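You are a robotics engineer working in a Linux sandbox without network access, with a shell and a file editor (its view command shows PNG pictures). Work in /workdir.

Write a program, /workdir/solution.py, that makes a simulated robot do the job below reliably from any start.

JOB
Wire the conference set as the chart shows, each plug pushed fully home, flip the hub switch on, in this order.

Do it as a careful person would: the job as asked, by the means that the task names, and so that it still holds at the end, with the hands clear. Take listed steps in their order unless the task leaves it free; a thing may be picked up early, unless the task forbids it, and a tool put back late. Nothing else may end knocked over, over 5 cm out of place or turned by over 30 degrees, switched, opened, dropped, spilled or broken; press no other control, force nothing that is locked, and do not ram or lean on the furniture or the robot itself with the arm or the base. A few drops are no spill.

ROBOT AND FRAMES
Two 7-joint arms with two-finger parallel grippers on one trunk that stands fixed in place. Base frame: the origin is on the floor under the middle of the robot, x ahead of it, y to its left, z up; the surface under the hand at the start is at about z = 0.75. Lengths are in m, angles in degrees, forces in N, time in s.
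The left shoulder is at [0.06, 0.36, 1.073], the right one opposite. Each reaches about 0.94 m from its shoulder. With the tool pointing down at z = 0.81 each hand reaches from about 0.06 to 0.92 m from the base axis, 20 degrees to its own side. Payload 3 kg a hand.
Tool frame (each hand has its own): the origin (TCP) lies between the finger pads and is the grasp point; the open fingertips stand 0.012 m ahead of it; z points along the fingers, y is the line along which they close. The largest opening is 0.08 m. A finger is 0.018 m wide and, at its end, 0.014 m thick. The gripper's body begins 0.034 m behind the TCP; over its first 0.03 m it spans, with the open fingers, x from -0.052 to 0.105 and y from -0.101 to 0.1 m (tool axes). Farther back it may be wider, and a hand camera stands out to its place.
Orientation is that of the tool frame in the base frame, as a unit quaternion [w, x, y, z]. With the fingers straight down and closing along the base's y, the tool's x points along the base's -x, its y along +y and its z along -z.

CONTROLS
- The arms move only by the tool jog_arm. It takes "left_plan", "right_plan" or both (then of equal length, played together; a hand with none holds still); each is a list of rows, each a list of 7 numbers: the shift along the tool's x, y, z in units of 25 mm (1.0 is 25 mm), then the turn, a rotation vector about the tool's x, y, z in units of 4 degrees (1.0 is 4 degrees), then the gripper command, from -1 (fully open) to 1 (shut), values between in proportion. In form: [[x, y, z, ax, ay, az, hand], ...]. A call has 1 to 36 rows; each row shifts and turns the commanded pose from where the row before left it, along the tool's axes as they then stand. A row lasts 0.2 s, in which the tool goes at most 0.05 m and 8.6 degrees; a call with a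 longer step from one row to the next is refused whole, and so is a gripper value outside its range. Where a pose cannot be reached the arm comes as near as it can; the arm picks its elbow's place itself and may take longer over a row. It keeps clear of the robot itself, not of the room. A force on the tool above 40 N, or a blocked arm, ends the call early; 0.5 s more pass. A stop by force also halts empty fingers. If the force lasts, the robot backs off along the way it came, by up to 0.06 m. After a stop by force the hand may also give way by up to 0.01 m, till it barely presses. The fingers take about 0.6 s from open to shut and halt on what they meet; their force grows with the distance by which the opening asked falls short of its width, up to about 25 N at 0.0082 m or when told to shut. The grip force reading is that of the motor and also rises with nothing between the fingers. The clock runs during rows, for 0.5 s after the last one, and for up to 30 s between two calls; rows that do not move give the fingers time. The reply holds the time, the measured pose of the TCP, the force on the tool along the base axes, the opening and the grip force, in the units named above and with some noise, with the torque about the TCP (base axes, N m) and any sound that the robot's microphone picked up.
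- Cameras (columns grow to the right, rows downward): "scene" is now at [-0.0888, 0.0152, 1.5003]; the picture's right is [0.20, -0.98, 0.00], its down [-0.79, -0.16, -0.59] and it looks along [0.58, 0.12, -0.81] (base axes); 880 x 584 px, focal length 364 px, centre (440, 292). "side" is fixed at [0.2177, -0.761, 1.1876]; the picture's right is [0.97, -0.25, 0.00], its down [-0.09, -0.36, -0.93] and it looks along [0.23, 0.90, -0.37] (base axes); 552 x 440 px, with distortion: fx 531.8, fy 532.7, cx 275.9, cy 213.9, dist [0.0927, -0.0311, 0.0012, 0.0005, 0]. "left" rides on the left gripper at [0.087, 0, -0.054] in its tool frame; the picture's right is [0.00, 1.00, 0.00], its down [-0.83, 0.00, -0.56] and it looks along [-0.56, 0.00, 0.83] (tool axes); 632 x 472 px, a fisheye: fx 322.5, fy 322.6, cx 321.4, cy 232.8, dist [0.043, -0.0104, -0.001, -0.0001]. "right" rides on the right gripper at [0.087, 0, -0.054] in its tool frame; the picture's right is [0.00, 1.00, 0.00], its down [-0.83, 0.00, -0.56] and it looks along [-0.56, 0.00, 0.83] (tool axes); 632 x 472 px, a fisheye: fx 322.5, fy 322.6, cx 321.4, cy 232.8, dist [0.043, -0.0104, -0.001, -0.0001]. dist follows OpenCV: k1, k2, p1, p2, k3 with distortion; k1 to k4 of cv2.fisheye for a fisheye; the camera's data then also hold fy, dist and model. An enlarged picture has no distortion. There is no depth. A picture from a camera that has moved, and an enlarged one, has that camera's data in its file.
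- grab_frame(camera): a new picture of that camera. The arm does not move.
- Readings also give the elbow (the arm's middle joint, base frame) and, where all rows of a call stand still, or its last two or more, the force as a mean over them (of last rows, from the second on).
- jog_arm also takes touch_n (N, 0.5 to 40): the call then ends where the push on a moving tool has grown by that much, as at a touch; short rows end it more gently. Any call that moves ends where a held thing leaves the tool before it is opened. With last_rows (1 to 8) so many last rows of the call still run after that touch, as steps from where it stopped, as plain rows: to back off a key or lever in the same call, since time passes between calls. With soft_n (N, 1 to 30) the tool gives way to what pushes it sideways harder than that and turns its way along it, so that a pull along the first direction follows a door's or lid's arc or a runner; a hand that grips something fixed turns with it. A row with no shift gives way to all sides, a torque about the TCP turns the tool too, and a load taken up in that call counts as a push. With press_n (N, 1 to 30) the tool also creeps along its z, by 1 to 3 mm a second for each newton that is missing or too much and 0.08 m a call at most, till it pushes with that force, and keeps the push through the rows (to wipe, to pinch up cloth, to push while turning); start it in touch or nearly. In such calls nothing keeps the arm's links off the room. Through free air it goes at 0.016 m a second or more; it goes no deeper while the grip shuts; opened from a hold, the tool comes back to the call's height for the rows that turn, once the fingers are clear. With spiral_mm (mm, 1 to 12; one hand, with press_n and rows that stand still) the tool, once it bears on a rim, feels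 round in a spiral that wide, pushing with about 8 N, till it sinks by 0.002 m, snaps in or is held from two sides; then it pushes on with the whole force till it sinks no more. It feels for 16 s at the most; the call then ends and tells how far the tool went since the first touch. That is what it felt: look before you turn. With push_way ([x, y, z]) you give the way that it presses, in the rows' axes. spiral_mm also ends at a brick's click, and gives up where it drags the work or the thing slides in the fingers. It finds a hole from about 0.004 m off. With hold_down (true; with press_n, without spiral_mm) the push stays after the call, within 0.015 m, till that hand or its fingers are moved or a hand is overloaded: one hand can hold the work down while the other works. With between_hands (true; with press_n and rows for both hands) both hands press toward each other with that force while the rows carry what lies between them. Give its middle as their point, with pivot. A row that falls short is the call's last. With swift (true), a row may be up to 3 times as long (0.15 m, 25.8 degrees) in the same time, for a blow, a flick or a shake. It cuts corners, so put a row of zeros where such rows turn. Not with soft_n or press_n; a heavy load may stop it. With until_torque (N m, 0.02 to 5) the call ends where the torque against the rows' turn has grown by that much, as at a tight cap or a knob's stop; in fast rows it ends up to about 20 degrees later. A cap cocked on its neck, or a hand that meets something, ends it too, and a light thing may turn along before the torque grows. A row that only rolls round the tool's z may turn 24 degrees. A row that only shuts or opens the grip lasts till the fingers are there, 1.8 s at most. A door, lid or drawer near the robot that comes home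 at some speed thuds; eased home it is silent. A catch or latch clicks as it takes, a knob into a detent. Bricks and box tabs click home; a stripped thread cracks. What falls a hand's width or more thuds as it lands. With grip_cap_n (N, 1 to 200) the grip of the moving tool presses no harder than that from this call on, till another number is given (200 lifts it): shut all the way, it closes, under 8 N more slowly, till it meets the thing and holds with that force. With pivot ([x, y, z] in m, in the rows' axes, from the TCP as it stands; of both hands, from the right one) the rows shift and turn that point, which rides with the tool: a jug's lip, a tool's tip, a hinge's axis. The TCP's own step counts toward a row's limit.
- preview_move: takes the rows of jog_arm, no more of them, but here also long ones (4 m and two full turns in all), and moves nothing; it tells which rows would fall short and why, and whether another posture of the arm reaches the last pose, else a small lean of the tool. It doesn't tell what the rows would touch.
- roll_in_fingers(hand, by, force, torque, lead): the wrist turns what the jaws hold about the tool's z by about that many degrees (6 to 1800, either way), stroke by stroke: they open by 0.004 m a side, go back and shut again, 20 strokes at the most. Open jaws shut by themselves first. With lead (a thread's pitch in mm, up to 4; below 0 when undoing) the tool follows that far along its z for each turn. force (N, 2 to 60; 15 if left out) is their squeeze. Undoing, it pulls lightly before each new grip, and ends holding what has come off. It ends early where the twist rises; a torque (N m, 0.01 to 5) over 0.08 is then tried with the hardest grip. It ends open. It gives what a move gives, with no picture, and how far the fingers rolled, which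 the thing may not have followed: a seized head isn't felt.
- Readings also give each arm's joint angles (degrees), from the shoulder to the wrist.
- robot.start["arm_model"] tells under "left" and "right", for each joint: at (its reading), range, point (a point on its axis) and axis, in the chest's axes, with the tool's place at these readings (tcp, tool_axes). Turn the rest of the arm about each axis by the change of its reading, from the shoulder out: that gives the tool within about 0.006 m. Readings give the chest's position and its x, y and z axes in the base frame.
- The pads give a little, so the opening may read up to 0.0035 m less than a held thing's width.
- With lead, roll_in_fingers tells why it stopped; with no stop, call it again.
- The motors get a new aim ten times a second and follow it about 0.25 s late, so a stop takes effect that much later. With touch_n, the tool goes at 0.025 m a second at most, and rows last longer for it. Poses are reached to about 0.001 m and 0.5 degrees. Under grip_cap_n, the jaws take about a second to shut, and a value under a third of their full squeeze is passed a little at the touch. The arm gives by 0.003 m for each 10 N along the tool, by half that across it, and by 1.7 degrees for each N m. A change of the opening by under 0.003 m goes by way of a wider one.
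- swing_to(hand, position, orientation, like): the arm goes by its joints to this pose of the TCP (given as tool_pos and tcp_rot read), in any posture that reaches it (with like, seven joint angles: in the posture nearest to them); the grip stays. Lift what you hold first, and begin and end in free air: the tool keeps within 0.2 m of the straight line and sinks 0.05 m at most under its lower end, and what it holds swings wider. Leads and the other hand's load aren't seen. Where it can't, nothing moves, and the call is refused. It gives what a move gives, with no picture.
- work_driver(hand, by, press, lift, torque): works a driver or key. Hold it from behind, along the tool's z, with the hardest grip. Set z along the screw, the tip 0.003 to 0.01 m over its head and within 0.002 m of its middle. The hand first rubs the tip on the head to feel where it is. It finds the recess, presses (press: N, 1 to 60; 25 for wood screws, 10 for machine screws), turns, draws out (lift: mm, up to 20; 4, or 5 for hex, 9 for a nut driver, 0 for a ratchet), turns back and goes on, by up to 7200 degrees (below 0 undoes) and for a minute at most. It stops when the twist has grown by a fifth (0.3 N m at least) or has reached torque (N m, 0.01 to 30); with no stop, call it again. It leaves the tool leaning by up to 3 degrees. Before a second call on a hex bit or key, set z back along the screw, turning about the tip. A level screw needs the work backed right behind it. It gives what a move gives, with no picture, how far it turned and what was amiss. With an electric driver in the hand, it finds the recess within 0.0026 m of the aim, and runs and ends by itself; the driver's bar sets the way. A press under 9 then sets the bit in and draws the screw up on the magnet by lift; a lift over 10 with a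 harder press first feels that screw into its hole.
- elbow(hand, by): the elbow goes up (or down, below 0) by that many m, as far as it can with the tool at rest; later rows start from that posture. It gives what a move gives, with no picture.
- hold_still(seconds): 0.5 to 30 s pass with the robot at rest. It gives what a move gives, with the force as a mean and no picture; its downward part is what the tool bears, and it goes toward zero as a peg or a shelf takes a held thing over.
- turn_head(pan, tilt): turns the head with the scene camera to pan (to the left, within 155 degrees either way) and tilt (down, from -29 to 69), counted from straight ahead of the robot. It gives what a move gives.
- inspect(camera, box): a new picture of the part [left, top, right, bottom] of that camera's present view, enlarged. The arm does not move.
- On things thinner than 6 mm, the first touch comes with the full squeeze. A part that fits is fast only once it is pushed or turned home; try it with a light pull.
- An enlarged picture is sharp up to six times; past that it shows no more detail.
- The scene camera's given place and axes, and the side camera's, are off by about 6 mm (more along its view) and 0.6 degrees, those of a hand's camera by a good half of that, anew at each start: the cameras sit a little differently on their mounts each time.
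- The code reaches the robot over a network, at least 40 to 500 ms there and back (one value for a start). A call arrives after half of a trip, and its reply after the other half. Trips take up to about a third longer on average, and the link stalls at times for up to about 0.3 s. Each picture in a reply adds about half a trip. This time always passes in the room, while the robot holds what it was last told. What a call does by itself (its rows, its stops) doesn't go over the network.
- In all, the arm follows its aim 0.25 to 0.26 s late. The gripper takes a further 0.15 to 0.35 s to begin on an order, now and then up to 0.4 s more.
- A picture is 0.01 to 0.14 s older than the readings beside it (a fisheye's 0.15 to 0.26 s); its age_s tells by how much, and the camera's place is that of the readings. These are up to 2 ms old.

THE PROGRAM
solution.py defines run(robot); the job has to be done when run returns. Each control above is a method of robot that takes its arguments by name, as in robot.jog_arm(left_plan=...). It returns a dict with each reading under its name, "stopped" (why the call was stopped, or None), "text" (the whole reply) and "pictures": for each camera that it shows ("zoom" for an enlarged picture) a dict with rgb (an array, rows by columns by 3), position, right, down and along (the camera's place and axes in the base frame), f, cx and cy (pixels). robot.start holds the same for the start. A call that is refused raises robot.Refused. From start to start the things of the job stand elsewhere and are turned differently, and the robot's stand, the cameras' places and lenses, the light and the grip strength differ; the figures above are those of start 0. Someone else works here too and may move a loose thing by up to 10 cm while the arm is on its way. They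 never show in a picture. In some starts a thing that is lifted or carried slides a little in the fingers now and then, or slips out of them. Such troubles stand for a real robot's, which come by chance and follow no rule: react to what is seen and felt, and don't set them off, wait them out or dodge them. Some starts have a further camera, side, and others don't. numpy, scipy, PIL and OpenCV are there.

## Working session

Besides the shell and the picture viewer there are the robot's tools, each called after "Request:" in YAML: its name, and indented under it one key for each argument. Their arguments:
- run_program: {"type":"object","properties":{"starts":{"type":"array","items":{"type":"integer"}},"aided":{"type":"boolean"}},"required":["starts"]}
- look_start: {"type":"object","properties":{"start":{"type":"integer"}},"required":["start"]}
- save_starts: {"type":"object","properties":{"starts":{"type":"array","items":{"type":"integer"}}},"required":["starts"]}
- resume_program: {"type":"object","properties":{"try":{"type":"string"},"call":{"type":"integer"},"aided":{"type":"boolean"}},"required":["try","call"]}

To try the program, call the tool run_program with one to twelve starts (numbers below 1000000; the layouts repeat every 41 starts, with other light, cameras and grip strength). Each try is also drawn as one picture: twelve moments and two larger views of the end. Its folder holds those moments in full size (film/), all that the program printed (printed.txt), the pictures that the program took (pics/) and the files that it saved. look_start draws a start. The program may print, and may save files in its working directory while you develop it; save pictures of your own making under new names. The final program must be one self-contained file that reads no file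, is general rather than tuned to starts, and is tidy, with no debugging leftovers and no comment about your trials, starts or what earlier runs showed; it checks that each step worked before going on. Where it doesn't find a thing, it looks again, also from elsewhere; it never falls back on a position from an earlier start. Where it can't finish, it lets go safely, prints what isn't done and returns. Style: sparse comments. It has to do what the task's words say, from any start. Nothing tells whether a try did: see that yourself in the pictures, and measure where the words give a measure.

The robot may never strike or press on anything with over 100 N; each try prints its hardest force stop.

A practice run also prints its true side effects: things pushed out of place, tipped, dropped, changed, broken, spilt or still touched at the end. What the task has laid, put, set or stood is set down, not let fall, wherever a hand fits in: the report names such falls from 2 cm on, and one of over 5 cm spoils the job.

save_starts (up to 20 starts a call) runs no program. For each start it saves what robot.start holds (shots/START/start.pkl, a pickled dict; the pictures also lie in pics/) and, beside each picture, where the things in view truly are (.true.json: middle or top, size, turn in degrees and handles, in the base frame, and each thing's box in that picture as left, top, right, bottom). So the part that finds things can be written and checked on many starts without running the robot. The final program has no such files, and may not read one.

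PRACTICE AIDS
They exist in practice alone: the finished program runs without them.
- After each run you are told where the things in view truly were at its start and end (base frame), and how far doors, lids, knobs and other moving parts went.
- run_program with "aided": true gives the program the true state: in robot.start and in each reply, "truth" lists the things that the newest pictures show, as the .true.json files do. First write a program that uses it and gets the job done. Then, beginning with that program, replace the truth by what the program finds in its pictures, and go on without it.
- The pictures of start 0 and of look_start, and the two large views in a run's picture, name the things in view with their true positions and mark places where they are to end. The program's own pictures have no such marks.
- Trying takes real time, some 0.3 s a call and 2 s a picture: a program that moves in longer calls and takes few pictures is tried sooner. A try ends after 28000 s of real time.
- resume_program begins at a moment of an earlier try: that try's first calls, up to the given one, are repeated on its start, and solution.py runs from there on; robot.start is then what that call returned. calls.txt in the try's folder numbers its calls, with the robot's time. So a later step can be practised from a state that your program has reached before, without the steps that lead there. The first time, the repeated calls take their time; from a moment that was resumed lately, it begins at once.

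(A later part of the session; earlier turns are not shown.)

```bash
cd /workdir && cat src/80_job.py
```

```text
ORDER = ("red", "black", "white", "green", "blue")
TRIES = 10
ROUNDS = 3
HOVER = 0.08
# How a held plug may be off: its nose up, in degrees, and to the left, in mm.
FEELS = [(0, 0), (5, 0), (10, 0), (-4.5, 0), (15, 0), (0, 2.2), (0, -2.2)]
REST_POSTURE = np.array([0, -30, 0, 127, 0, 84, 0])


class Job:
    def __init__(self, robot):
        self.robot = robot
        self.arms = [Arm(robot, "left"), Arm(robot, "right")]
        self.bench = Bench(robot)
        self.grips_tried, self.cables_tried = Counter(), []
        self.snapped, self.missed, self.loose = set(), set(), []
        self.switched_on = False

    def other(self, arm):
        return self.arms[arm is self.arms[0]]

    def rise(self, arm):
        if arm.aim[2] < SAFE_HEIGHT - 0.01:
            arm.go(at_height(arm.aim, SAFE_HEIGHT), step=0.048)

    def rest_place(self, arm):
        return np.array([0.45, self.bench.middle + 0.35 * arm.sign, 1.22])

    def rest(self, arm):
        """Takes an empty hand up, out of the head camera's view and the other arm's way."""
        if np.linalg.norm(arm.aim - self.rest_place(arm)) > 0.03:
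            self.rise(arm)
            arm.swing(self.rest_place(arm), tool_axes(), REST_POSTURE)

    def make_room(self, arm, path):
        """Takes a resting hand farther off if the other one's path comes near it."""
        place = self.rest_place(arm)
        if min(abs(point[1] - place[1]) for point, _ in path) < 0.25 and np.linalg.norm(arm.aim - place) < 0.03:
            arm.swing(place + ([0.15, 0, 0.15] if arm.side == "left" else [0.05, -0.15, 0.15]), tool_axes(), REST_POSTURE)

    def look(self):
        for arm in sorted(self.arms, key=lambda arm: arm.aim[2]):
            self.rest(arm)
        self.bench.look()

    def hand_view(self, arm):
        return arm.look(np.array([0.48, self.bench.middle + 0.2 * arm.sign, TABLE]), 0.27)

    def look_until(self, found):
        """Looks with each hand's camera from two places, till found() holds."""
        for x, arm in product((0.45, 0.38), self.arms):
            if found():
                break
            arm.go([x, self.bench.middle + 0.2 * arm.sign, 1.1], still=2)
            self.bench.read(self.hand_view(arm))
            self.rest(arm)
        return found()

    def prepare(self):
        for arm in self.arms:
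            self.rest(arm)
            arm.set_width(0.03)
            arm.calibrate() or arm.calibrate()
        self.bench.look()
        if self.bench.hub:
            self.bench.align([self.hand_view(arm) for arm in self.arms])
        return self.look_until(lambda: self.bench.hub)

    def hover(self, arm, path, posture, width):
        """Brings the empty hand over the start of a path, in a posture that suits all of it."""
        self.make_room(self.other(arm), path)
        here = [(arm.aim, arm.aim_axes), (path[1][0] + HOVER * UP, path[1][1])]
        if arm.aim[2] < SAFE_HEIGHT - 0.01 and arm.linkage.ease(arm.joints, here + path[1:], self.bench.wall) > EASY:
            return True
        self.rise(arm)
        return arm.swing(*path[0], posture) and arm.follow(here[1:], width=width, step=0.048, still=1)

    def set_fingers(self, arm, place, axes, width, feel):
        """Brings the open fingers down to a place, or on to the table; tells how far above the place they ended."""
        if not arm.follow([(place + up * MM * UP, axes) for up in (50, 26, 21, 18, 16)], width, 0.025):
            return np.inf
        heights = np.r_[4, 3, 2, np.arange(1.2, -8 if feel else 1, -0.8)] * MM + place[2]
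        touched = not arm.follow([(at_height(arm.aim, z), axes) for z in heights], step=0.003, touch_n=3)
        short = arm.position[2] - place[2]
        if touched:
            if feel and not arm.felt_table and abs(short) < 2 * MM:
                arm.table, arm.felt_table = arm.table + short, True
            arm.shift(0.3 * MM * UP)
        return short

    def pick_up(self, colour, plug, end):
        """Takes hold of a plug, if it can for that end's socket, and lifts it; None if the hand stays empty."""
        bench, kind = self.bench, KINDS[colour]
        grip = None if dangles(bench, plug) else best_grip(bench, self.arms, colour, plug, end, self.grips_tried)
        if grip is None or not self.hover(grip.arm, route(bench, grip), grip.posture, grip.width):
            return None
        arm = grip.arm
        guess = plug._replace(point=at_height(plug.point, arm.table + kind.height / 2 * MM))
        view = arm.look(guess.point - 0.008 * heading(plug.yaw), 0.065)
        plug = fit_plug(view, colour, guess)
        if plug.score < 0.3:
            return None
        drift = plug.point - guess.point
        strands = find_strands(bench, view, colour, plug, drift)
        grip = best_grip(bench, [arm], colour, plug, end, self.grips_tried, strands, find_bodies(bench, plug, drift))
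        if grip is None:
            return None
        if rests_on_strand(plug, strands) and not self.grips_tried:
            grip = grip._replace(socket=None)
        self.grips_tried.update([grip.style, grip.socket is None])
        feel = not (arm.felt_table or plug.tilt or grip.pitch > 10 or abs(grip.axes[2, 1]) > 0.01)
        if (self.hover(arm, route(bench, grip), grip.posture, grip.width)
                and self.set_fingers(arm, grip.place, grip.axes, grip.width, feel) < (7 - grip.pitch / 6) * MM):
            arm.set_width(0)
            if self.holds(grip):
                middle = arm.table + (kind.height + max(self.excess(grip), 0)) / 2 * MM
                raised = arm.position[2] - grip.place[2] - (middle - guess.point[2])
                grip = grip._replace(place=arm.position, hold=grip.hold + raised * UP)
                arm.follow(lift_path(bench, grip), step=0.02)
                return grip
        self.release(arm, grip.width)
        return None

    def release(self, arm, width):
        """Opens a little, and wide once over the other strands, so that nothing stays caught between the fingers."""
        if arm.width == 0:
            arm.set_width(width)
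            arm.shift(0.02 * UP, step=0.01)
            if clearance(self.bench, arm.aim, arm.aim_axes, 0.055) > 0:
                arm.set_width(0.055)
        arm.shift(0.03 * UP, step=0.02)

    def excess(self, grip):
        """By how many mm the thing between the fingers is wider than the plug."""
        return grip.arm.opening / MM + 0.8 - KINDS[grip.colour].width

    def holds(self, grip):
        """A plug with a round pin may also be held by its edges."""
        return -1.7 < self.excess(grip) < (5 if len(KINDS[grip.colour].hole) == 1 else 1.1)

    def lay_down(self, grip, wanted):
        """Sets a held plug down on a free spot."""
        arm, spot, axes = grip.arm, free_spot(self.bench, grip, wanted), tool_axes(0, grip.pitch)
        arm.follow([(at_height(spot, CARRY_HEIGHT), axes), (at_height(spot, arm.table + 0.035), axes)], step=0.02)
        arm.go(at_height(arm.aim, arm.table + tip_depth(grip.pitch) + MM), step=0.003, touch_n=3)
        self.release(arm, grip.width)

    def pull_out(self, colour):
        """Draws a lead out from among the others by its cable and lays it down on top; tells whether that worked."""
        tow = best_tow(self.bench, self.arms, colour, self.cables_tried)
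        if tow is None:
            return False
        arm, (place, axes) = tow.arm, tow.draw[0]
        self.cables_tried.append(place)
        if not self.hover(arm, from_above(tow.draw + tow.lay), tow.posture, CABLE_OPENING):
            return False
        guess = tow.cable._replace(point=at_height(place, arm.table + 2 * MM))
        cable = fit_cable(arm.look(guess.point, 0.05), colour, guess)
        if cable.score < 0.35:
            return False
        place, axes = at_height(cable.point, place[2]), frame(cable.yaw - guess.yaw) @ axes
        done = False
        if self.set_fingers(arm, place, axes, CABLE_OPENING, True) < 6 * MM:
            arm.set_width(0)
            if 1.5 * MM < arm.opening < 5 * MM:
                done = arm.follow(tow.draw[1:], step=0.005, touch_n=4) and arm.follow(tow.lay, step=0.012)
                if not done and arm.opening > 1.5 * MM:
                    arm.go(place + 0.05 * UP, axes, step=0.005, touch_n=4)
            if arm.aim[2] > place[2] + 0.015:
                arm.set_width(0.07)
        self.release(arm, CABLE_OPENING)
        return done

    def sight_socket(self, grip, end):
        """Looks at a socket past the held plug, and from the other side too if the cable is in the way."""
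        arm, guess = grip.arm, self.bench.socket(grip.colour, end)
        best = guess = guess._replace(point=at_height(guess.point, arm.table + SOCKET_HEIGHT), score=0)
        side = near_side(self.bench, grip, guess)
        for side, radius in ((side, 0.06), (-side, 0.08)):
            if best.score > 0.94 or not arm.follow(sight_path(self.bench, grip, guess, side), step=0.025, still=1):
                break
            socket = find_socket(arm.look(guess.point, radius), grip.colour, guess, radius / 3)
            if socket and socket.score > best.score:
                self.bench.set_socket(grip.colour, end, best := socket)
        return best if best.score else None

    def push_in(self, grip, socket, feels):
        """Pushes the plug at its socket, for each way that it may be off; gives the grip with which the pin went in."""
        arm, way, lead_in = grip.arm, heading(socket.yaw), entry_path(grip, socket)[:-1]
        arm.snapped = False
        for trial in (skewed(grip, *feel) for feel in feels):
            place, axes = entry_path(trial, socket)[-1]
            if not arm.close_in(lead_in + [(place, axes)], way):
                break
            lead_in, stroke = [], [(place + far * way, axes) for far in (MM, self.bench.rear + 0.02 - place[0])]
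            arm.follow(stroke, step=0.002, touch_n=15 if len(feels) == 1 else 8)
            if len(feels) == 1 or self.pin_is_in(arm):
                self.rock(trial, (3, 6, 7))
                if self.pin_is_in(arm):
                    return trial
                break
        arm.shift(-(KINDS[grip.colour].pin + 8) * MM * heading(arm.yaw), step=0.005)
        arm.go(arm.aim + 0.04 * UP - 0.01 * way, tool_axes(socket.yaw, grip.pitch), step=0.02)
        return None

    def rock(self, grip, leans):
        """Frees a jammed plug by rocking it under a steady push, till it snaps in."""
        arm = grip.arm
        for lean in leans:
            if not arm.snapped and arm.opening > 2 * MM:
                arm.press(rocking_path(arm.aim, arm.aim_axes, arm.aim - frame(arm.yaw) @ grip.hold, arm.yaw, lean), 14)

    def pin_is_in(self, arm):
        """A plug that is in its socket can't rise without the device."""
        if arm.snapped:
            return True
        place = arm.aim
        free = arm.shift(6 * MM * UP - MM * heading(arm.yaw), step=0.0015, still=3, touch_n=6) and arm.force[2] > -1.6
        arm.go(place, step=0.003)
        return not free

    def let_go(self, arm, colour):
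        arm.set_width((KINDS[colour].width + 7) * MM)
        arm.follow(exit_path(arm.aim, arm.aim_axes), step=0.03)

    def hoist(self, grip):
        draw, lay = hoist_paths(self.bench, grip)
        self.make_room(self.other(grip.arm), draw + lay)
        hangs_free = grip.arm.follow(draw, step=0.005, touch_n=4)
        if self.holds(grip):
            grip.arm.follow(lay if hangs_free else lay[-1:], step=0.012)

    def seat(self, grip, end, feels):
        """Puts the held plug into its socket and lets go of it; tells whether that worked."""
        bench, arm, port = self.bench, grip.arm, (grip.colour, end)
        socket = self.holds(grip) and self.sight_socket(grip, end)
        grip = socket and self.holds(grip) and self.push_in(grip, socket, feels)
        if not grip:
            return False
        way, front = heading(arm.yaw), at_height(arm.position - frame(arm.yaw) @ grip.hold, socket.point[2])
        bench.set_socket(*port, socket._replace(point=front + max((socket.point - front) @ way, 0) * way, yaw=arm.yaw))
        bench.plugged.add(port)
        self.grips_tried.clear()
        self.let_go(arm, grip.colour)
        if arm.snapped:
            self.snapped.add(port)
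        else:
            self.snapped.discard(port)
            self.secure(port)
        return True

    def wire_end(self, colour, end, plug, buried):
        """Tries to seat one plug of a lead; tells whether the plug could be picked up."""
        grip = self.pick_up(colour, plug, end)
        if grip is None:
            return False
        arm = grip.arm
        if buried and self.holds(grip):
            self.hoist(grip)
        # Feeling around may kink the cable, so after a first miss the plug is only gripped anew.
        if grip.socket:
            if self.seat(grip, end, FEELS[:1]) or (colour, end) in self.missed and self.seat(grip, end, FEELS):
                return True
            self.missed.add((colour, end))
        if arm.opening > 2 * MM:
            toward = np.clip(self.bench.socket(colour, end).point[1] - arm.position[1], -0.08, 0.08)
            self.lay_down(grip, np.array([0.46, arm.position[1] + toward, TABLE]))
        return True

    def wire_lead(self, colour):
        """A lead that lies under a wired one, or whose plugs can't be picked up twice running, is pulled out first."""
        bench = self.bench
        self.grips_tried, self.cables_tried = Counter(), []
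        buried = colour in bench.unwired() and bool(bench.crossing(colour) - bench.unwired())
        misses = 2 * buried
        for _ in range(TRIES):
            if not bench.open_ends(colour):
                return
            if colour == "black" and colour not in bench.devices:
                self.fetch_block()
            elif not self.look_until(lambda: colour in bench.devices and len(bench.lines[colour])):
                return
            elif (self.wire_end(colour, *pairings(bench, colour)[-misses], buried) if misses < 2 and bench.loose[colour]
                  else self.pull_out(colour)):
                misses, buried = 0, False
            else:
                misses = (misses + 1) % 4
            self.look()

    def is_home(self, colour, end):
        """Looks down on a seated plug, notes where it is and tells whether its body is up against the device."""
        socket = self.bench.socket(colour, end)
        arm = nearer_arm(self.bench, self.arms, socket)
        socket = socket._replace(point=at_height(socket.point, arm.table + SOCKET_HEIGHT))
        self.rest(self.other(arm))
        self.rise(arm)
        arm.go(at_height(socket.point + [0.04, 0, 0], SAFE_HEIGHT + 0.015), tool_axes(), still=1)
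        view = arm.look(socket.point - HALF_BODY * heading(socket.yaw), 0.055)
        plug = fit_seated_plug(view, colour, socket)
        if plug.score < 0.25:
            return False
        front = fit_front(view, plug)
        self.bench.set_socket(colour, end, plug._replace(yaw=(front or plug).yaw))
        return front is not None and np.linalg.norm(front.point - plug.point) < 0.9 * MM

    def press_home(self, colour, end):
        """Presses a seated plug again by its boot; tells whether it snaps in, or stands firm where it once did."""
        bench = self.bench
        grip = boot_grip(bench, self.arms, colour, end)
        if grip is None or not self.hover(grip.arm, from_above([(grip.place, grip.axes)]), grip.posture, grip.width):
            return False
        arm = grip.arm
        firm = arm.snapped = False
        if self.set_fingers(arm, grip.place, grip.axes, grip.width, False) < 5 * MM:
            arm.set_width(0)
            if arm.opening > 2 * MM:
                firm = not arm.shift((bench.rear - 0.02 - grip.place[0]) * heading(arm.yaw), step=0.0015, touch_n=14)
                self.rock(grip, (2,) if (colour, end) in self.snapped else (3, 5))
            else:
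                bench.plugged.discard((colour, end))
        self.let_go(arm, colour)
        return arm.snapped or firm and (colour, end) in self.snapped

    def secure(self, port):
        """Presses a plug that hasn't snapped in or stands off; a device that turns under the push takes several goes."""
        for pressed in range(3):
            if port in self.bench.plugged and (self.is_home(*port) and (pressed or port in self.snapped)
                                               or self.press_home(*port)):
                self.snapped.add(port)
                return True
        return False

    def unfinished(self):
        return [port for port in product(KINDS, ENDS) if port not in self.bench.plugged or port in self.loose]

    def work(self):
        for _ in range(ROUNDS if self.prepare() else 0):
            for colour in ORDER:
                # The black lead is stretched the widest, and would drag along one that lies across it.
                for across in sorted(self.bench.crossing(colour) & self.bench.unwired()) if colour == "black" else ():
                    self.wire_lead(across)
                self.wire_lead(colour)
            ports = sorted(self.bench.plugged, key=lambda port: -self.bench.socket(*port).point[1])
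            self.loose = [port for port in ports if not self.secure(port)]
            if not self.unfinished():
                self.switch_on()
                return
            self.look()

    def switch_on(self):
        """Slides the switch over with the outside of a finger, so that the hand keeps off the microphones."""
        arm, hub = self.arms[1], self.bench.hub
        for _ in range(4):
            axes, right = tool_axes(hub.yaw, 8), heading(hub.yaw - 90)
            above = hub.point + frame(hub.yaw) @ [-0.03, -0.04, 0.12]
            arm.follow([(at_height(above, SAFE_HEIGHT), axes), (above, axes)], width=0.05, still=1)
            view = arm.look(hub.point + frame(hub.yaw) @ SWITCH_PLACE, 0.05)
            slider = find_slider(view, hub)
            if slider is None:
                continue
            if (slider - hub.point) @ right + SWITCH_PLACE[1] > 0.7 * SWITCH_TRAVEL:
                self.switched_on = True
                return
            start = at_height(slider - 0.05 * right - 0.002 * heading(hub.yaw), arm.table + 0.073)
            arm.follow([(start + 0.04 * UP, axes), (start + 0.015 * UP, axes)], step=0.02)
            if arm.go(start, step=0.004, touch_n=4):
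                arm.shift((SWITCH_TRAVEL + 0.012) * right, step=0.002, touch_n=5)
                arm.shift(-0.006 * right)
            arm.shift(0.04 * UP, step=0.02)

    def sight_block(self, block):
        arm = self.arms[0]
        arm.go([block.point[0] - 0.03, self.bench.middle + 0.35, TABLE + 0.18], tool_axes(), width=0.08, still=1)
        block = find_block(arm.look(block.point, 0.11), block.point, 0.06, block.yaw + np.arange(-40, 41, 5))
        return block if block.score > 0.62 else None

    def rake_block(self, block):
        """Draws the power block sideways from beside the chart, where the hand has no room."""
        arm, axes = self.arms[0], tool_axes(-90, 15)
        extent = np.abs(frame(block.yaw)[1, :2]) @ BLOCK_SIZE[:2] / 2
        hook = block.point + [0.004, -extent - 0.01, 0.002]
        arm.follow([(block.point + [0, 0.03, 0.08], axes), (block.point + [0.004, -0.01, 0.022], axes)], width=0)
        if arm.follow([(hook + 0.02 * UP, axes), (hook, axes)], step=0.005, touch_n=5):
            arm.shift([0, self.bench.middle + 0.31 - hook[1], 0], step=0.005, touch_n=20)
        arm.follow([(arm.position - [0, 0.004, 0], axes), (arm.position + 0.07 * UP, axes)])

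    def clear_away(self, goal):
        """Moves a plug that lies where the block is to stand; tells whether there was one."""
        for colour, plugs in self.bench.loose.items():
            for plug in plugs:
                if abs(plug.point[1] - goal[1]) < 0.07 and plug.point[0] > goal[0] - 0.082:
                    self.rest(self.arms[0])
                    if grip := self.pick_up(colour, plug, None):
                        self.lay_down(grip, np.array([goal[0] - 0.11, *plug.point[1:]]))
                    else:
                        self.pull_out(colour)
                    return True
        return False

    def fetch_block(self):
        """Brings the power block from behind the rail, where no plug fits in, to the end of the row."""
        arm, bench = self.arms[0], self.bench
        goal = block_goal(bench)
        middle = np.array([0.72, bench.middle + 0.35, goal[2]])
        block = find_block(bench.head_view(self.robot.grab_frame(camera="scene")["pictures"]["scene"], bench.camera_error),
                           middle, 0.16, np.arange(-60, 61, 5))
        arm.go([0.55, middle[1], TABLE + 0.25])
        block = self.sight_block(block if block.score > 0.55 else Sighting(middle, 0, 0))
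        if block and block.point[0] < bench.rear + 0.09:
            front = block.point - BLOCK_SIZE[0] / 2 * heading(block.yaw)
            bench.set_socket("black", "device", block._replace(point=at_height(front, TABLE + SOCKET_HEIGHT)))
            return
        if not block or self.clear_away(goal):
            return
        if block.point[1] < bench.middle + 0.335:
            self.rake_block(block)
            block = self.sight_block(block._replace(point=block.point + [0, 0.04, 0]))
        if not block or block.point[1] < bench.middle + 0.335:
            return
        axes = tool_axes(block.yaw, -12)
        arm.close_in([(block.point + 0.07 * UP, axes), (block.point + 0.022 * UP, axes)], -UP)
        arm.follow([(block.point + 0.02 * UP, axes), (block.point - 0.006 * UP, axes)], step=0.004, touch_n=6)
        if arm.position[2] < block.point[2] + 2 * MM:
            arm.set_width(0)
            if abs(arm.opening - BLOCK_SIZE[1]) < 3 * MM:
                self.carry_block(goal)
            else:
                arm.set_width(0.08)

    def carry_block(self, goal):
        """Carries the block with the fingers above the camera, and sets it down, farther forward if it meets something."""
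        arm, axes, height = self.arms[0], tool_axes(0, -12), goal[2] + 0.09
        if not arm.follow([(at_height(arm.aim, height), arm.aim_axes), (at_height(goal + [0.19, 0, 0], height), axes),
                           (at_height(goal, height), axes)], step=0.012) and arm.opening < 0.06:
            return
        for spot in goal - np.outer([0, 0.02, 0.04], heading(0)):
            heights = np.r_[height, goal[2] + np.arange(10, -20, -2) * MM]
            arm.go(at_height(arm.aim, height), step=0.012)
            arm.follow([(at_height(spot, z), axes) for z in heights], step=0.005, touch_n=4)
            if arm.position[2] < goal[2] + 0.015:
                break
        arm.set_width(0.08)
        if arm.position[2] > goal[2] + 0.015:
            return
        # Held by its front, the block slides into the row without the hand meeting the camera beside it.
        arm.go(arm.position - [0.036, 0, 0.006], tool_axes(0, 12), step=0.01)
        arm.set_width(0)
        arm.go([self.bench.devices.get("white", self.bench.hub).point[0], *arm.aim[1:]], step=0.005)
        arm.set_width(0.08)
        arm.shift([-0.03, 0, 0.03], step=0.02)

    def finish(self):
        for arm in self.arms:
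            if arm.width == 0 and arm.opening > 2 * MM:
                arm.go(at_height(arm.aim, arm.table + 0.013), step=0.005, touch_n=3)
                arm.set_width(min(arm.opening + 0.008, 0.08))
            self.rest(arm)

    def report(self):
        left = [f"{colour} lead at the {end}" for colour, end in self.unfinished()]
        left += [] if self.switched_on else ["hub switch"]
        print("Not done: " + ", ".join(left) if left else "All ten plugs are home and the hub is switched on.")


def run(robot):
    job = Job(robot)
    for step in (job.work, job.finish):
        try:
            step()
        except robot.Refused as refusal:
            print("The robot refused a call:", refusal)
    job.report()
```

```bash
cd /workdir && cat tr.sh; ./tr.sh 040_start135 108 125; echo; ./tr.sh 040_start136 55 72
```

```text
#!/bin/bash
# tr.sh rundir from to
awk -v a=$2 -v b=$3 '/^#/{n=substr($1,2)+0} n>=a && n<=b' runs/$1*/trace.txt | sed -E 's/the (left|right) tool went since the first touch:/went/; s/stopped in row ([0-9]+) \((left|right) hand\):/row\1/; s/the force on the tool passed its limit at/LIMIT/; s/; the commanded pose.*//; s/\(the readings.*//; s/it sank and bears again, or is held from two sides/sank/; s/hardest press of base, trunk or arm so far:/HP/; s/ +/ /g' | cut -c1-200
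#108 253.2 l fetch_block [761.9 372.1 801.2] F [-0.6, -0.8, 0.8] w 0.0799 
#109 254.5 l fetch_block [761.7 372. 801.1] F [0.9, -1.9, -0.4] w 0.0749 
#110 261.2 l carry_block [535.3 410.7 895.3] F [-0.2, 0.6, -8.5] w 0.0749 
#111 262.2 l carry_block [535.3 410.7 895.6] F [0.2, 0.2, -8.4] w 0.0749 
#112 268.2 l carry_block [534.5 410.1 801.2] F [0.3, -0.1, -7.4] w 0.0749 touch
#113 269.5 l carry_block [534.6 410.1 801.4] F [-0.3, 0.6, 0.1] w 0.0801 
#114 271.2 l carry_block [498.8 409.8 795.3] F [-0.1, 0.4, -0.8] w 0.0801 
#115 273.1 l carry_block [499. 409.9 795.5] F [-2.3, -0.8, -0.4] w 0.0747 
#116 274.4 l carry_block [500.2 409.9 795.6] F [-1.1, -1.1, 0.1] w 0.0747 row2 LIMIT 40 N 
#117 275.8 l carry_block [500.2 409.9 795.6] F [-0.2, -0.2, 0.4] w 0.0799 
#118 277.3 l carry_block [469.8 410.5 825.3] F [0.1, 0.1, 0.2] w 0.0799 
 > fetch_block None
#119 278.9 l rise [470.2 408.4 981. ] F [0.4, -0.2, -0.7] w 0.0799 
#120 281.3 l rest [ 450. 364.1 1220.2] F [0.6, 0.1, 0.4] w 0.0799 [ 0 -30 0 127 0 84 -1] e360 
 > bench 121 plugged 4 empty 6 [2, 2, 0, 0, 2]
 > best_tow black Tow(r [(356, 10, 763, 150), (322, -4, 842, 150), (332, 49, 1001, 150), (510, 259, 1068, 90), (268, 259, 810, 90)])
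#122 287.5 l make_room [ 599.9 364.1 1370. ] F [0.1, 0.5, 0.5] w 0.0799 
#123 290.9 r hover [355.4 10.8 979.5] F [-0.9, -0.6, -0.1] w 0.0189 [ 48 -5 4 140 0 46 -98] e-316 [ 51 -5 0 140 0 46 -98]
#124 292.6 r hover [355.8 11. 843.8] F [0.5, 0.4, -0.6] w 0.0139 [ 50 12 1 142 -1 25 -98] e-242 
 > fit_cable black S([355.9 10.2] 335.6 1.00)

#55 103.9 l fetch_block [776.2 376.1 801.3] F [-1.1, -0.3, 0.7] w 0.0797 
#56 105.7 l fetch_block [775.7 376.1 801.2] F [-1.6, 0.8, 1.2] w 0.0749 
#57 112.2 l carry_block [544.7 405.8 895.2] F [-0.1, 0.4, -7.3] w 0.0749 
#58 113.0 l carry_block [545. 405.8 895.3] F [0.1, 0.1, -7.4] w 0.0749 
#59 118.9 l carry_block [545.4 405.1 801.1] F [0.2, 0.4, -6.6] w 0.0749 touch
#60 120.2 l carry_block [545.6 405. 801.3] F [-0.2, 0.1, 0.8] w 0.0799 
#61 121.7 l carry_block [509.4 405.5 796.1] F [0.7, 0.7, -0.8] w 0.0799 
#62 123.5 l carry_block [509.2 405.6 796. ] F [1.4, 0.0, -0.6] w 0.0752 
#63 125.6 l carry_block [535.9 404.9 796. ] F [-0.9, -0.8, -0.4] w 0.0752 row8 LIMIT 40 N 
#64 126.7 l carry_block [536.1 404.9 796.2] F [0.2, -0.1, -0.3] w 0.0796 
#65 128.0 l carry_block [505.5 405.8 825.5] F [0.6, 0.0, 0.6] w 0.0796 
 > fetch_block None
#66 129.4 l rise [504.7 404.3 981.3] F [-0.1, -0.3, -0.3] w 0.0796 
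#67 131.6 l rest [ 449.9 369.4 1220.3] F [0.1, 0.4, 0.1] w 0.0796 [ 0 -30 -1 127 0 84 -1] e359 
 > bench 68 plugged 2 empty 8 [2, 2, 0, 2, 2]
 > best_grip black device Grip(l [506. 325.] yaw 10 p8 roll 0 style (False, 8, 10) hold [-22. 0. 7.3])
#69 136.4 l hover [506.7 325.6 980.1] F [-0.3, -0.9, -1.0] w 0.0796 [ 3 -12 2 150 -3 35 17] e360 [ 4 -13 0 150 -3 35 17]
#70 137.9 l hover [504.7 325.6 843.2] F [-0.1, 0.6, 0.0] w 0.0221 [ 3 8 1 152 -10 12 23] e352 
 > fit_plug black S([515.6 325.9] -0.5 0.62)
 > best_grip black device Grip(l [508. 326.] yaw 9 p8 roll 0 style (False, 8, 10) hold [-22. 0. 7.3])
#72 142.3 l set_fingers [508.1 326. 780. ] F [0.3, -0.3, -1.2] w 0.0221 
```

```bash
cd /workdir && cat src/10_base.py src/50_arm.py
```

```text
"""Wires the conference set lead by lead, checks every plug, then switches the hub on."""
from collections import Counter, namedtuple
from copy import copy
from functools import cache
from itertools import product

import cv2
import numpy as np
from scipy import ndimage
from scipy.optimize import least_squares
from scipy.sparse import coo_matrix
from scipy.sparse.csgraph import dijkstra
from scipy.spatial.transform import Rotation

MM = 0.001
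TABLE = 0.75
UP = np.array([0.0, 0.0, 1.0])
NO_POINTS = np.empty((0, 3))
SOCKET_HEIGHT = 32 * MM
HUB_PITCH = 38 * MM

# Sizes in mm. The chart gives each lead the sockets of its own colour; slot counts leftward from the hub's middle.
Kind = namedtuple("Kind", "slot width height pin hole")
KINDS = {
    "black": Kind(2, 12, 12, 9, (3.3,)),
    "white": Kind(1, 17, 10, 9, (6.6, 2.9)),
    "red": Kind(0, 12, 12, 14, (2.3,)),
    "blue": Kind(-1, 12, 12, 14, (2.3,)),
    "green": Kind(-2, 16, 13, 13, (6.5, 4.7)),
}
HALF_BODY = 14 * MM
PLUG_RADIUS = 36 * MM
LEAD_LENGTH = 0.51

# A plug (middle of its body), a socket (middle of its mouth) or the power block (middle of its top).
Sighting = namedtuple("Sighting", "point yaw score tilt", defaults=[0])


def heading(yaw):
    return np.array([np.cos(np.radians(yaw)), np.sin(np.radians(yaw)), 0.0])


def bearing(way):
    return np.degrees(np.arctan2(way[1], way[0]))


def wrap(angle):
    return (angle + 180) % 360 - 180


def frame(yaw, pitch=0.0, roll=0.0):
    """Axes ahead, left and up of a thing; pitch raises its nose."""
    return Rotation.from_euler("ZYX", [yaw, -pitch, roll], degrees=True).as_matrix()


def tool_axes(yaw=0.0, pitch=0.0):
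    """Fingers down with the camera behind them; pitch leans the fingers ahead."""
    return frame(yaw, pitch) @ np.diag([-1.0, 1.0, -1.0])


def at_height(point, z):
    return np.array([point[0], point[1], z])


def box_corners(xs, ys, zs):
    return np.array([(x, y, z) for x in xs for y in ys for z in zs], float)


class View:
    """A picture with the place and the axes (right, down, along) of its camera."""

    def __init__(self, picture, position=None, axes=None):
        self.picture = picture
        self.rgb = picture["rgb"].astype(np.float32)
        self.position = np.asarray(picture["position"] if position is None else position, float)
        self.axes = np.column_stack([picture[k] for k in ("right", "down", "along")]) if axes is None else axes
        self.focal = np.array([picture["f"], picture.get("fy", picture["f"])])
        self.centre = np.array([picture["cx"], picture["cy"]]) - 0.5
        self.clear = np.pad(np.ones(np.array(self.rgb.shape[:2]) - 2, np.float32), 1)

    def project(self, points):
        return self.to_pixels((np.asarray(points) - self.position) @ self.axes)

    def to_pixels(self, local):
        if self.picture.get("model") == "fisheye":
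            radius = np.linalg.norm(local[..., :2], axis=-1, keepdims=True) + 1e-12
            angle = np.arctan2(radius, local[..., 2:])
            bent = angle * (1 + sum(k * angle ** (2 * i + 2) for i, k in enumerate(self.picture["dist"])))
            return self.centre + self.focal * local[..., :2] * bent / radius
        return self.centre + self.focal * local[..., :2] / np.maximum(local[..., 2:], 1e-3)

    def at_pixels(self, pixels, image=None):
        grid = np.clip(pixels, -1e4, 1e4).astype(np.float32)
        return cv2.remap(self.rgb if image is None else image, grid[..., 0], grid[..., 1], cv2.INTER_LINEAR,
                         borderMode=cv2.BORDER_REPLICATE)

    def sample(self, points, cell):
        """Colours at a grid of points that lie `cell` apart."""
        reach = np.linalg.norm(points.reshape(-1, 3).mean(0) - self.position)
        blur = 0.4 * cell * self.focal[0] / reach
        return self.at_pixels(self.project(points), cv2.GaussianBlur(self.rgb, (0, 0), blur) if blur > 0.5 else None)

    def shows(self, points):
        pixels = np.clip(self.project(points), 0, np.array(self.clear.shape[::-1]) - 1).round().astype(int)
        return self.clear[pixels[..., 1], pixels[..., 0]] > 0

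    def hide(self, corners):
        outline = cv2.convexHull(np.clip(self.project(corners), -1e4, 1e4).astype(np.int32))
        cv2.fillConvexPoly(self.clear, outline, 0)

    def slide_to(self, point, z):
        """The point at height z that is seen in the same direction."""
        ray = point - self.position
        return self.position + ray * (z - self.position[2]) / ray[..., 2:]


def tones(rgb):
    """Log brightness and two colour axes, which shade leaves nearly alone."""
    total = rgb.sum(-1) + 24
    return np.stack([np.log(total), 2.5 * (rgb[..., 0] - rgb[..., 1]) / total,
                     1.5 * (2 * rgb[..., 2] - rgb[..., 0] - rgb[..., 1]) / total], -1).astype(np.float32)


def strongest(response, offsets):
    """Place and height of the peak in each row."""
    rows = np.arange(len(response))
    best = np.clip(response.argmax(1), 1, len(offsets) - 2)
    low, mid, high = (response[rows, best + k] for k in (-1, 0, 1))
    shift = np.clip(0.5 * (high - low) / np.maximum(2 * mid - low - high, 1e-6), -1, 1)
    return offsets[best] + shift * (offsets[1] - offsets[0]), mid


def slopes(view, image, pixels, normals, span):
    """Slope of the image along each normal, within span pixels of its point."""
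    offsets = np.arange(-span - 1, span + 1.01, 0.5)
    tangents = normals[:, ::-1] * [1, -1]
    lines = pixels[:, None] + offsets[:, None] * normals[:, None]
    values = np.mean([view.at_pixels(lines + k * tangents[:, None], image) for k in (-2, -1, 0, 1, 2)], axis=0)
    return 2 * ndimage.gaussian_filter1d(values, 2.0, axis=1, order=1, mode="nearest"), offsets


def pixel_normals(start, end):
    along = end - start
    return along[:, ::-1] * [1, -1] / (np.linalg.norm(along, axis=1, keepdims=True) + 1e-9)


ARM_GIVE = 0.15 * MM


class Arm:
    """One arm with its gripper and camera; keeps track of the commanded pose."""

    def __init__(self, robot, side):
        self.robot, self.side = robot, side
        self.sign = 1 if side == "left" else -1
        self.reply = robot.start
        self.aim, self.aim_axes = self.position, self.axes
        self.width = self.opening
        self.mount = MOUNT_PLACE, MOUNT_AXES
        self.linkage = Linkage(robot.start["arm_model"][side], robot.start["chest position"])
        self.table, self.felt_table = TABLE, False
        self.snapped = False

    @property
    def position(self):
        return np.array(self.reply[self.side + "_tool_pos"])

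    @property
    def axes(self):
        return Rotation.from_quat(np.roll(self.reply[self.side + "_tcp_rot"], -1)).as_matrix()

    @property
    def yaw(self):
        return wrap(bearing(self.aim_axes[:, 1]) - 90)

    @property
    def force(self):
        return np.array(self.reply[self.side + "_wrist_force"])

    @property
    def opening(self):
        return self.reply[self.side + "_opening"]

    @property
    def joints(self):
        return np.array(self.reply[self.side + "_joint angles"])

    def follow(self, path, width=None, step=0.04, still=0, **options):
        """Goes through the poses (place, axes); tells whether it got to the end."""
        if width is not None:
            self.width = width
        grip = float(np.clip(1 - self.width / 0.04, -1, 1))
        rows = []
        for place, axes in between([(self.aim, self.aim_axes)] + path, step):
            turn = Rotation.from_matrix(self.aim_axes.T @ axes).as_rotvec(degrees=True)
            rows.append([*(self.aim_axes.T @ (place - self.aim) / 0.025).tolist(), *(turn / 4).tolist(), grip])
            self.aim, self.aim_axes = place, axes
        rows += [[0, 0, 0, 0, 0, 0, grip]] * still
        for first in range(0, len(rows), 36):
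            self.reply = self.robot.jog_arm(**{self.side + "_plan": rows[first:first + 36]}, **options)
            self.snapped |= "snap" in self.reply["text"]
            if self.reply["stopped"]:
                break
        if self.reply["stopped"] or "out of reach" in self.reply["text"]:
            self.aim, self.aim_axes = self.position, self.axes
        return not self.reply["stopped"]

    def swing(self, place, axes, posture, splits=2):
        """Goes to a pose by the joints; a way that is refused is taken in halves."""
        turn = Rotation.from_matrix([self.aim_axes, axes])
        try:
            self.reply = self.robot.swing_to(hand=self.side, position=place.tolist(), like=posture.tolist(),
                                             orientation=np.roll(turn[1].as_quat(), 1).tolist())
        except self.robot.Refused:
            if not splits:
                return self.go(place, axes)
            return (self.swing((self.aim + place) / 2, turn.mean().as_matrix(), (self.joints + posture) / 2, splits - 1)
                    and self.swing(place, axes, posture, splits - 1))
        self.aim, self.aim_axes = (self.position, self.axes) if self.reply["stopped"] else (place, axes)
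        return not self.reply["stopped"]

    def go(self, place, axes=None, **options):
        return self.follow([(np.asarray(place, float), self.aim_axes if axes is None else axes)], **options)

    def shift(self, by, **options):
        return self.go(self.aim + by, **options)

    def press(self, path, force):
        """Follows a path while pushing ahead with a force, then takes the push off."""
        self.follow(path, press_n=force, push_way=(heading(self.yaw) @ self.aim_axes).tolist())
        way = heading(self.yaw)
        self.aim = self.aim + ((self.position - self.aim) @ way + force * ARM_GIVE) * way
        self.shift(-force * ARM_GIVE * way)

    def set_width(self, width):
        self.follow([], width=width, still=1)

    def close_in(self, path, way):
        """Ends a path slowly along a way, so that friction evens out, and notes how far the tool stays off to the side."""
        place, axes = path[-1]
        if not self.follow(path[:-1] + [(place - back * MM * way, axes) for back in (9, 6, 4, 2, 0)], step=0.02):
            return False
        error = self.position - place
        self.aim = place + 0.7 * (error - way * (error @ way))
        return True

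    def view_of(self, picture):
        axes = View(picture).axes @ MOUNT_AXES.T
        view = View(picture, self.position + axes @ self.mount[0], axes @ self.mount[1])
        inner = self.opening / 2 / MM
        parts = [box_corners((-10, 10), (inner - 1, inner + 15), (-7, 11)),
                 np.vstack([box_corners((-10, 10), (inner + 7, inner + 16), [-6]),
                            box_corners((-11.5, 11.5), (inner + 14, inner + 27), (-21, -36))])]
        for part in parts + [p * [1, -1, 1] for p in parts] + [box_corners((-80, 20), (-100, 100), (-33, -50))]:
            view.hide(self.position + part @ axes.T * MM)
        return view

    def look(self, point=None, radius=None):
        if point is None:
            return self.view_of(self.robot.grab_frame(camera=self.side)["pictures"][self.side])
        whole = View(self.robot.start["pictures"][self.side], self.position + self.axes @ self.mount[0],
                     self.axes @ self.mount[1])
        half = whole.focal[0] * np.arctan(radius / np.linalg.norm(point - whole.position))
        return self.view_of(zoom(self.robot, self.side, whole, whole.project(point) + [[-half], [half]]))

    def calibrate(self):
        mount = fit_mount(self.look(self.position, self.opening / 2 + 0.022).picture, self.opening)
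        self.mount = mount or self.mount
        return mount is not None


def zoom(robot, camera, whole, pixels):
    size = np.array(whole.rgb.shape[1::-1])
    low = np.clip(pixels.min(0), 0, size - 30)
    high = np.clip(pixels.max(0), low + 30, size)
    return robot.inspect(camera=camera, box=[int(v) for v in (*low, *high)])["pictures"]["zoom"]
```

```bash
cd /workdir && grep -l carry_block runs/*/trace.txt | wc -l; grep -H "passed its limit" runs/03[3-9]*/trace.txt runs/04*/trace.txt | sed -E 's/; the commanded pose.*//; s/the force on the tool passed its limit at/LIMIT/; s/runs\///; s/\/trace.txt//; s/ +/ /g' | cut -c1-170; echo; for f in $(grep -l carry_block runs/03[3-9]*/trace.txt runs/04*/trace.txt); do echo $f; grep carry_block $f | tail -4 | head -2 | sed -E 's/ +/ /g' | cut -c1-100; done
```

```text
18
036_start87:#48 94.5 l set_fingers [412.8 362. 762.9] F [0.1, 0.5, 0.4] w 0.0218 stopped in row 12 (left hand): LIMIT 40 N (the readings are from after the stop)
037_start125:#309 646.2 l set_fingers [263.5 -74. 762.6] F [0.5, 0.0, 0.6] w 0.0138 stopped in row 11 (left hand): LIMIT 40 N (the readings are from after the stop)
037_start129:#232 483.0 l set_fingers [395.8 354. 762.4] F [0.3, 0.6, -0.3] w 0.0144 stopped in row 12 (left hand): LIMIT 40 N (the readings are from after the stop)
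040_start135:#116 274.4 l carry_block [500.2 409.9 795.6] F [-1.1, -1.1, 0.1] w 0.0747 stopped in row 2 (left hand): LIMIT 40 N (the readings are from after the stop)
040_start136:#63 125.6 l carry_block [535.9 404.9 796. ] F [-0.9, -0.8, -0.4] w 0.0752 stopped in row 8 (left hand): LIMIT 40 N (the readings are from after the stop)
040_start137:#176 357.3 l set_fingers [346.6 142.8 762.4] F [-0.4, -0.2, -1.0] w 0.0144 stopped in row 11 (left hand): LIMIT 40 N (the readings are from after the stop)
040_start166:#113 229.5 r set_fingers [ 401.1 -272.4 762.4] F [-0.8, 0.4, 0.2] w 0.0257 stopped in row 12 (right hand): LIMIT 40 N (the readings are from after the stop)

runs/034_start97/trace.txt
#62 121.0 l carry_block [504.3 400.4 792.8] F [-4.9, 0.3, 0.6] w 0.0753 
#63 124.7 l carry_block [575.5 401. 792.8] F [-5.3, 4.1, -3.6] w 0.0753 
runs/035_start82/trace.txt
#62 122.7 l carry_block [503.9 500.7 794.7] F [-0.6, -0.3, 0.3] w 0.0751 
#63 126.4 l carry_block [576.9 500.4 794.4] F [-1.7, -0.6, 0.1] w 0.0751 
runs/035_start89/trace.txt
#55 104.8 l carry_block [504.1 407.6 794. ] F [0.8, -0.8, 0.2] w 0.0749 
#56 108.7 l carry_block [580.3 407.1 793.8] F [-2.2, 0.9, 0.3] w 0.0749 
runs/036_start95/trace.txt
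#62 128.5 l carry_block [507.7 403. 792.8] F [-0.3, 0.5, 0.0] w 0.0752 
#63 132.3 l carry_block [583.1 403.1 792.6] F [-1.7, -0.4, -0.8] w 0.0752 
runs/037_start123/trace.txt
#62 112.3 l carry_block [497.8 500.8 794.7] F [-0.8, -1.4, 2.2] w 0.0751 
#63 115.9 l carry_block [571. 501. 794.5] F [-3.2, 0.2, 0.0] w 0.0751 
runs/037_start130/trace.txt
#54 110.2 l carry_block [502.7 407.2 794.9] F [-0.6, -0.5, 0.8] w 0.075 
#55 114.2 l carry_block [579.5 406.6 794.7] F [-2.3, -0.2, 0.1] w 0.075 
runs/040_start135/trace.txt
#115 273.1 l carry_block [499. 409.9 795.5] F [-2.3, -0.8, -0.4] w 0.0747 
#116 274.4 l carry_block [500.2 409.9 795.6] F [-1.1, -1.1, 0.1] w 0.0747 stopped in row 2 (left han
runs/040_start136/trace.txt
#62 123.5 l carry_block [509.2 405.6 796. ] F [1.4, 0.0, -0.6] w 0.0752 
#63 125.6 l carry_block [535.9 404.9 796. ] F [-0.9, -0.8, -0.4] w 0.0752 stopped in row 8 (left han
runs/040_start138/trace.txt
#61 115.4 l carry_block [505. 403.8 793.5] F [0.5, 0.9, -0.1] w 0.075 
#62 118.9 l carry_block [574.9 403.9 793.6] F [-3.9, -1.2, 0.0] w 0.075 
```

```bash
cd /workdir && cat src/rec.py | head -80; ls runs/040_start135*; cat runs/040_start135*/printed.txt | tail -5
```

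```text
import pickle, time, sys, traceback
np.set_printoptions(precision=4,suppress=True,linewidth=200)
LIMIT_S=1300;LIMIT_BAD=7
class Abort(Exception): pass
class Rec:
    def __init__(s,robot):
        s.r=robot;s.start=robot.start;s.Refused=robot.Refused;s.last=robot.start;s.log=[];s.n=0;s.t0=time.time();s.moves=[];s.out=open('trace.txt','w');s.states=[];s.grip=None;s.bad=0
    def note(s,*a): print(*a,file=s.out,flush=True)
    def __getattr__(s,name):
        def f(**kw):
            fr=sys._getframe(1);tag='';col=''
            while fr:
                if isinstance(fr.f_locals.get('self'),Job):
                    if not tag and fr.f_code.co_name!='w': tag=fr.f_code.co_name
                    if not col and fr.f_code.co_name in('wire_lead','press_home','is_home'): col=fr.f_locals['colour']
                fr=fr.f_back
            if s.last['clock']-s.start['clock']>LIMIT_S or s.bad>=LIMIT_BAD: raise Abort()
            try: r=getattr(s.r,name)(**kw);s.n+=1
            except s.Refused as e: s.note('   > refused',name,e);print('REFUSED',s.n,name,str(e)[:100]);raise
            if 'clock' in r and 'left_tool_pos' in r:
                s.last=r;s.moves.append((s.n,name,kw,{k:v for k,v in r.items() if k not in('pictures','truth')}))
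                if name in('jog_arm','swing_to'):
                    h=kw.get('hand') or ('left' if 'left_plan' in kw else 'right')
                    extra=[l[:150] for l in r['text'].split('\n') if not l.startswith(('left_','right_','chest','head','clock','stops so','left joints','right joints'))]
                    extra=[('touch' if 'as much as was asked' in l else l) for l in extra]
                    s.note('#%d'%s.n,r['clock'],h[0],tag,(np.array(r[h+'_tool_pos'])*1000).round(1),'F',r[h+'_wrist_force'],'w',r[h+'_opening'],'%s e%d'%(np.round(r[h+'_joint angles']).astype(int),r[h+'_elbow'][1]*1000) if tag in('rest','sight_socket','hover','wire_end','') else '',np.round(kw['like']).astype(int) if tag=='hover' and 'like' in kw else '',*extra)
                    if 'press_n' in kw: print('R',end='')
                    if tag=='press_home' and 'snap' in r['text']: print('[RESNAP',s.n,col,end='] ')
                    if r['stopped'] and 'touch' not in extra and 'press_n' not in kw: print('[STOP',s.n,tag,r['stopped'][31:76].replace('the force on the tool passed its',''),end='] ');s.bad+=0.5*('held' not in r['stopped'])
            for c,p in r.get('pictures',{}).items():
                s.log.append(dict(n=s.n,cam=kw.get('camera'),tag=tag+' '+col,pic={k:v for k,v in p.items() if k!='rgb'},truth=r.get('truth'),grip=s.grip,read={k:v for k,v in s.last.items() if k not in('pictures','truth','text','arm_model')}))
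            return r
        return f
def brief(x):
    if isinstance(x,Grip): return 'Grip(%s %s yaw %.0f p%d roll %.0f style %s hold %s)'%(x.arm.side[0],(x.place[:2]*1000).round(),np.degrees(np.arctan2(-x.axes[0,1],x.axes[1,1])),x.pitch,np.degrees(x.axes[2,1]),x.style,None if x.hold is None else (x.hold*1000).round(1))
    if isinstance(x,Tow): return 'Tow(%s %s)'%(x.arm.side[0],[(*(p*1000).round().astype(int).tolist(),round(bearing(-a[:,0]))) for p,a in x.draw+x.lay[-1:]])
    if isinstance(x,Sighting): return 'S(%s %.1f %.2f%s)'%((x.point[:2]*1000).round(1),x.yaw,x.score,' tilt %d'%x.tilt if x.tilt else '')
    return str(x)[:100]
REC=None
def traced(f):
    def w(*a,**k):
        r=f(*a,**k);REC.note('   >',f.__name__,*[x for x in a if isinstance(x,str)],brief(r))
        if f.__name__=='pick_up':
            REC.bad+=0.7*(r is None);REC.grip=r and tuple(r._replace(arm=r.arm.side,socket=r.socket and tuple(r.socket)))
            print('%d:%s%s'%(REC.n,a[1][:3],'-' if r is None else '~relay' if r.socket is None else ''),end=' ')
        if f.__name__=='fit_plug' and r.tilt: print('tilt%d'%r.tilt,end=' ')
        if f.__name__=='fit_seated_plug': print('%s%.0f/'%(a[1][:3],r.score*100),end='')
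        if f.__name__=='fit_front': print('none' if r is None else '%.1f'%((r.point-a[1].point)[0]*1000),end=' ')
        if f.__name__=='press_home': REC.bad+=1.0*(not r)
        if f.__name__=='find_socket' and r is None: print('nosock',end=' ');REC.bad+=0.4
        if f.__name__=='pin_is_in' and not a[1].snapped: print('.',end='')
        if f.__name__=='push_in': print('in' if r else 'FAIL',end=' | ');REC.bad+=0.6*(not r)
        if f.__name__=='pull_out': print('%d:pull-%s%s'%(REC.n,a[1][:3],'' if r else '-FAIL'),end=' ');REC.bad+=0.3*(not r)
        if f.__name__ in('push_by_boot','lay_down','fetch_block','hoist','press_home'): print(f.__name__,end=' ')
        return r
    return w
for _n in ('best_grip','fit_plug','fit_seated_plug','fit_front','find_socket','best_tow','fit_cable','boot_grip','find_slider','find_block'): globals()[_n]=traced(globals()[_n])
for _n in ('pick_up','push_in','pull_out','press_home','pin_is_in','lay_down','fetch_block','hoist'): setattr(Job,_n,traced(getattr(Job,_n)))
_look=Bench.look
def _l(b):
    _look(b);REC.note('   > bench',REC.n,'plugged',len(b.plugged),'empty',len(b.empty),{c:[brief(p) for p in b.loose[c]] for c in KINDS if b.loose[c]} if 0 else [len(b.loose[c]) for c in KINDS])
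    REC.states.append((REC.n,set(b.plugged),b.camera_error,b.hub and tuple(b.hub),{c:tuple(s) for c,s in b.devices.items()}))
Bench.look=_l
def run(robot):
    global REC
    REC=Rec(robot);job=Job(REC)
    try:
        dev_work(job) if 'dev_work' in globals() else job.work()
        job.finish();job.report()
    except Abort: print('ABORT')
    except Exception: traceback.print_exc(file=sys.stdout)
    pickle.dump(dict(log=REC.log,moves=REC.moves,states=REC.states,mounts={a.side:a.mount for a in job.arms}),open('log.pkl','wb'));print('clock',REC.last['clock'],'calls',REC.n)
calls.txt
film
film.png
log.pkl
pics
printed.txt
solution.py
trace.txt
19:red in | 35:red in | 58:pull-blu 69:blu in | 85:blu Rin | [STOP 116 carry_block he force on the tool passed its limit at 40 N] fetch_block 136:pull-bla 147:bla in | 163:bla in | 186:pull-whi 198:whi~relay lay_down 216:whi~relay lay_down 234:whi in | 252:whi in | 267:gre in | 282:gre in | bla53/-0.2 whi82/0.6 red89/0.1 bla46/0.1 whi83/0.1 red88/0.0 blu88/0.0 gre84/-0.3 blu89/0.1 gre85/0.7 All ten plugs are home and the hub is switched on.
clock 757.9 calls 322
```

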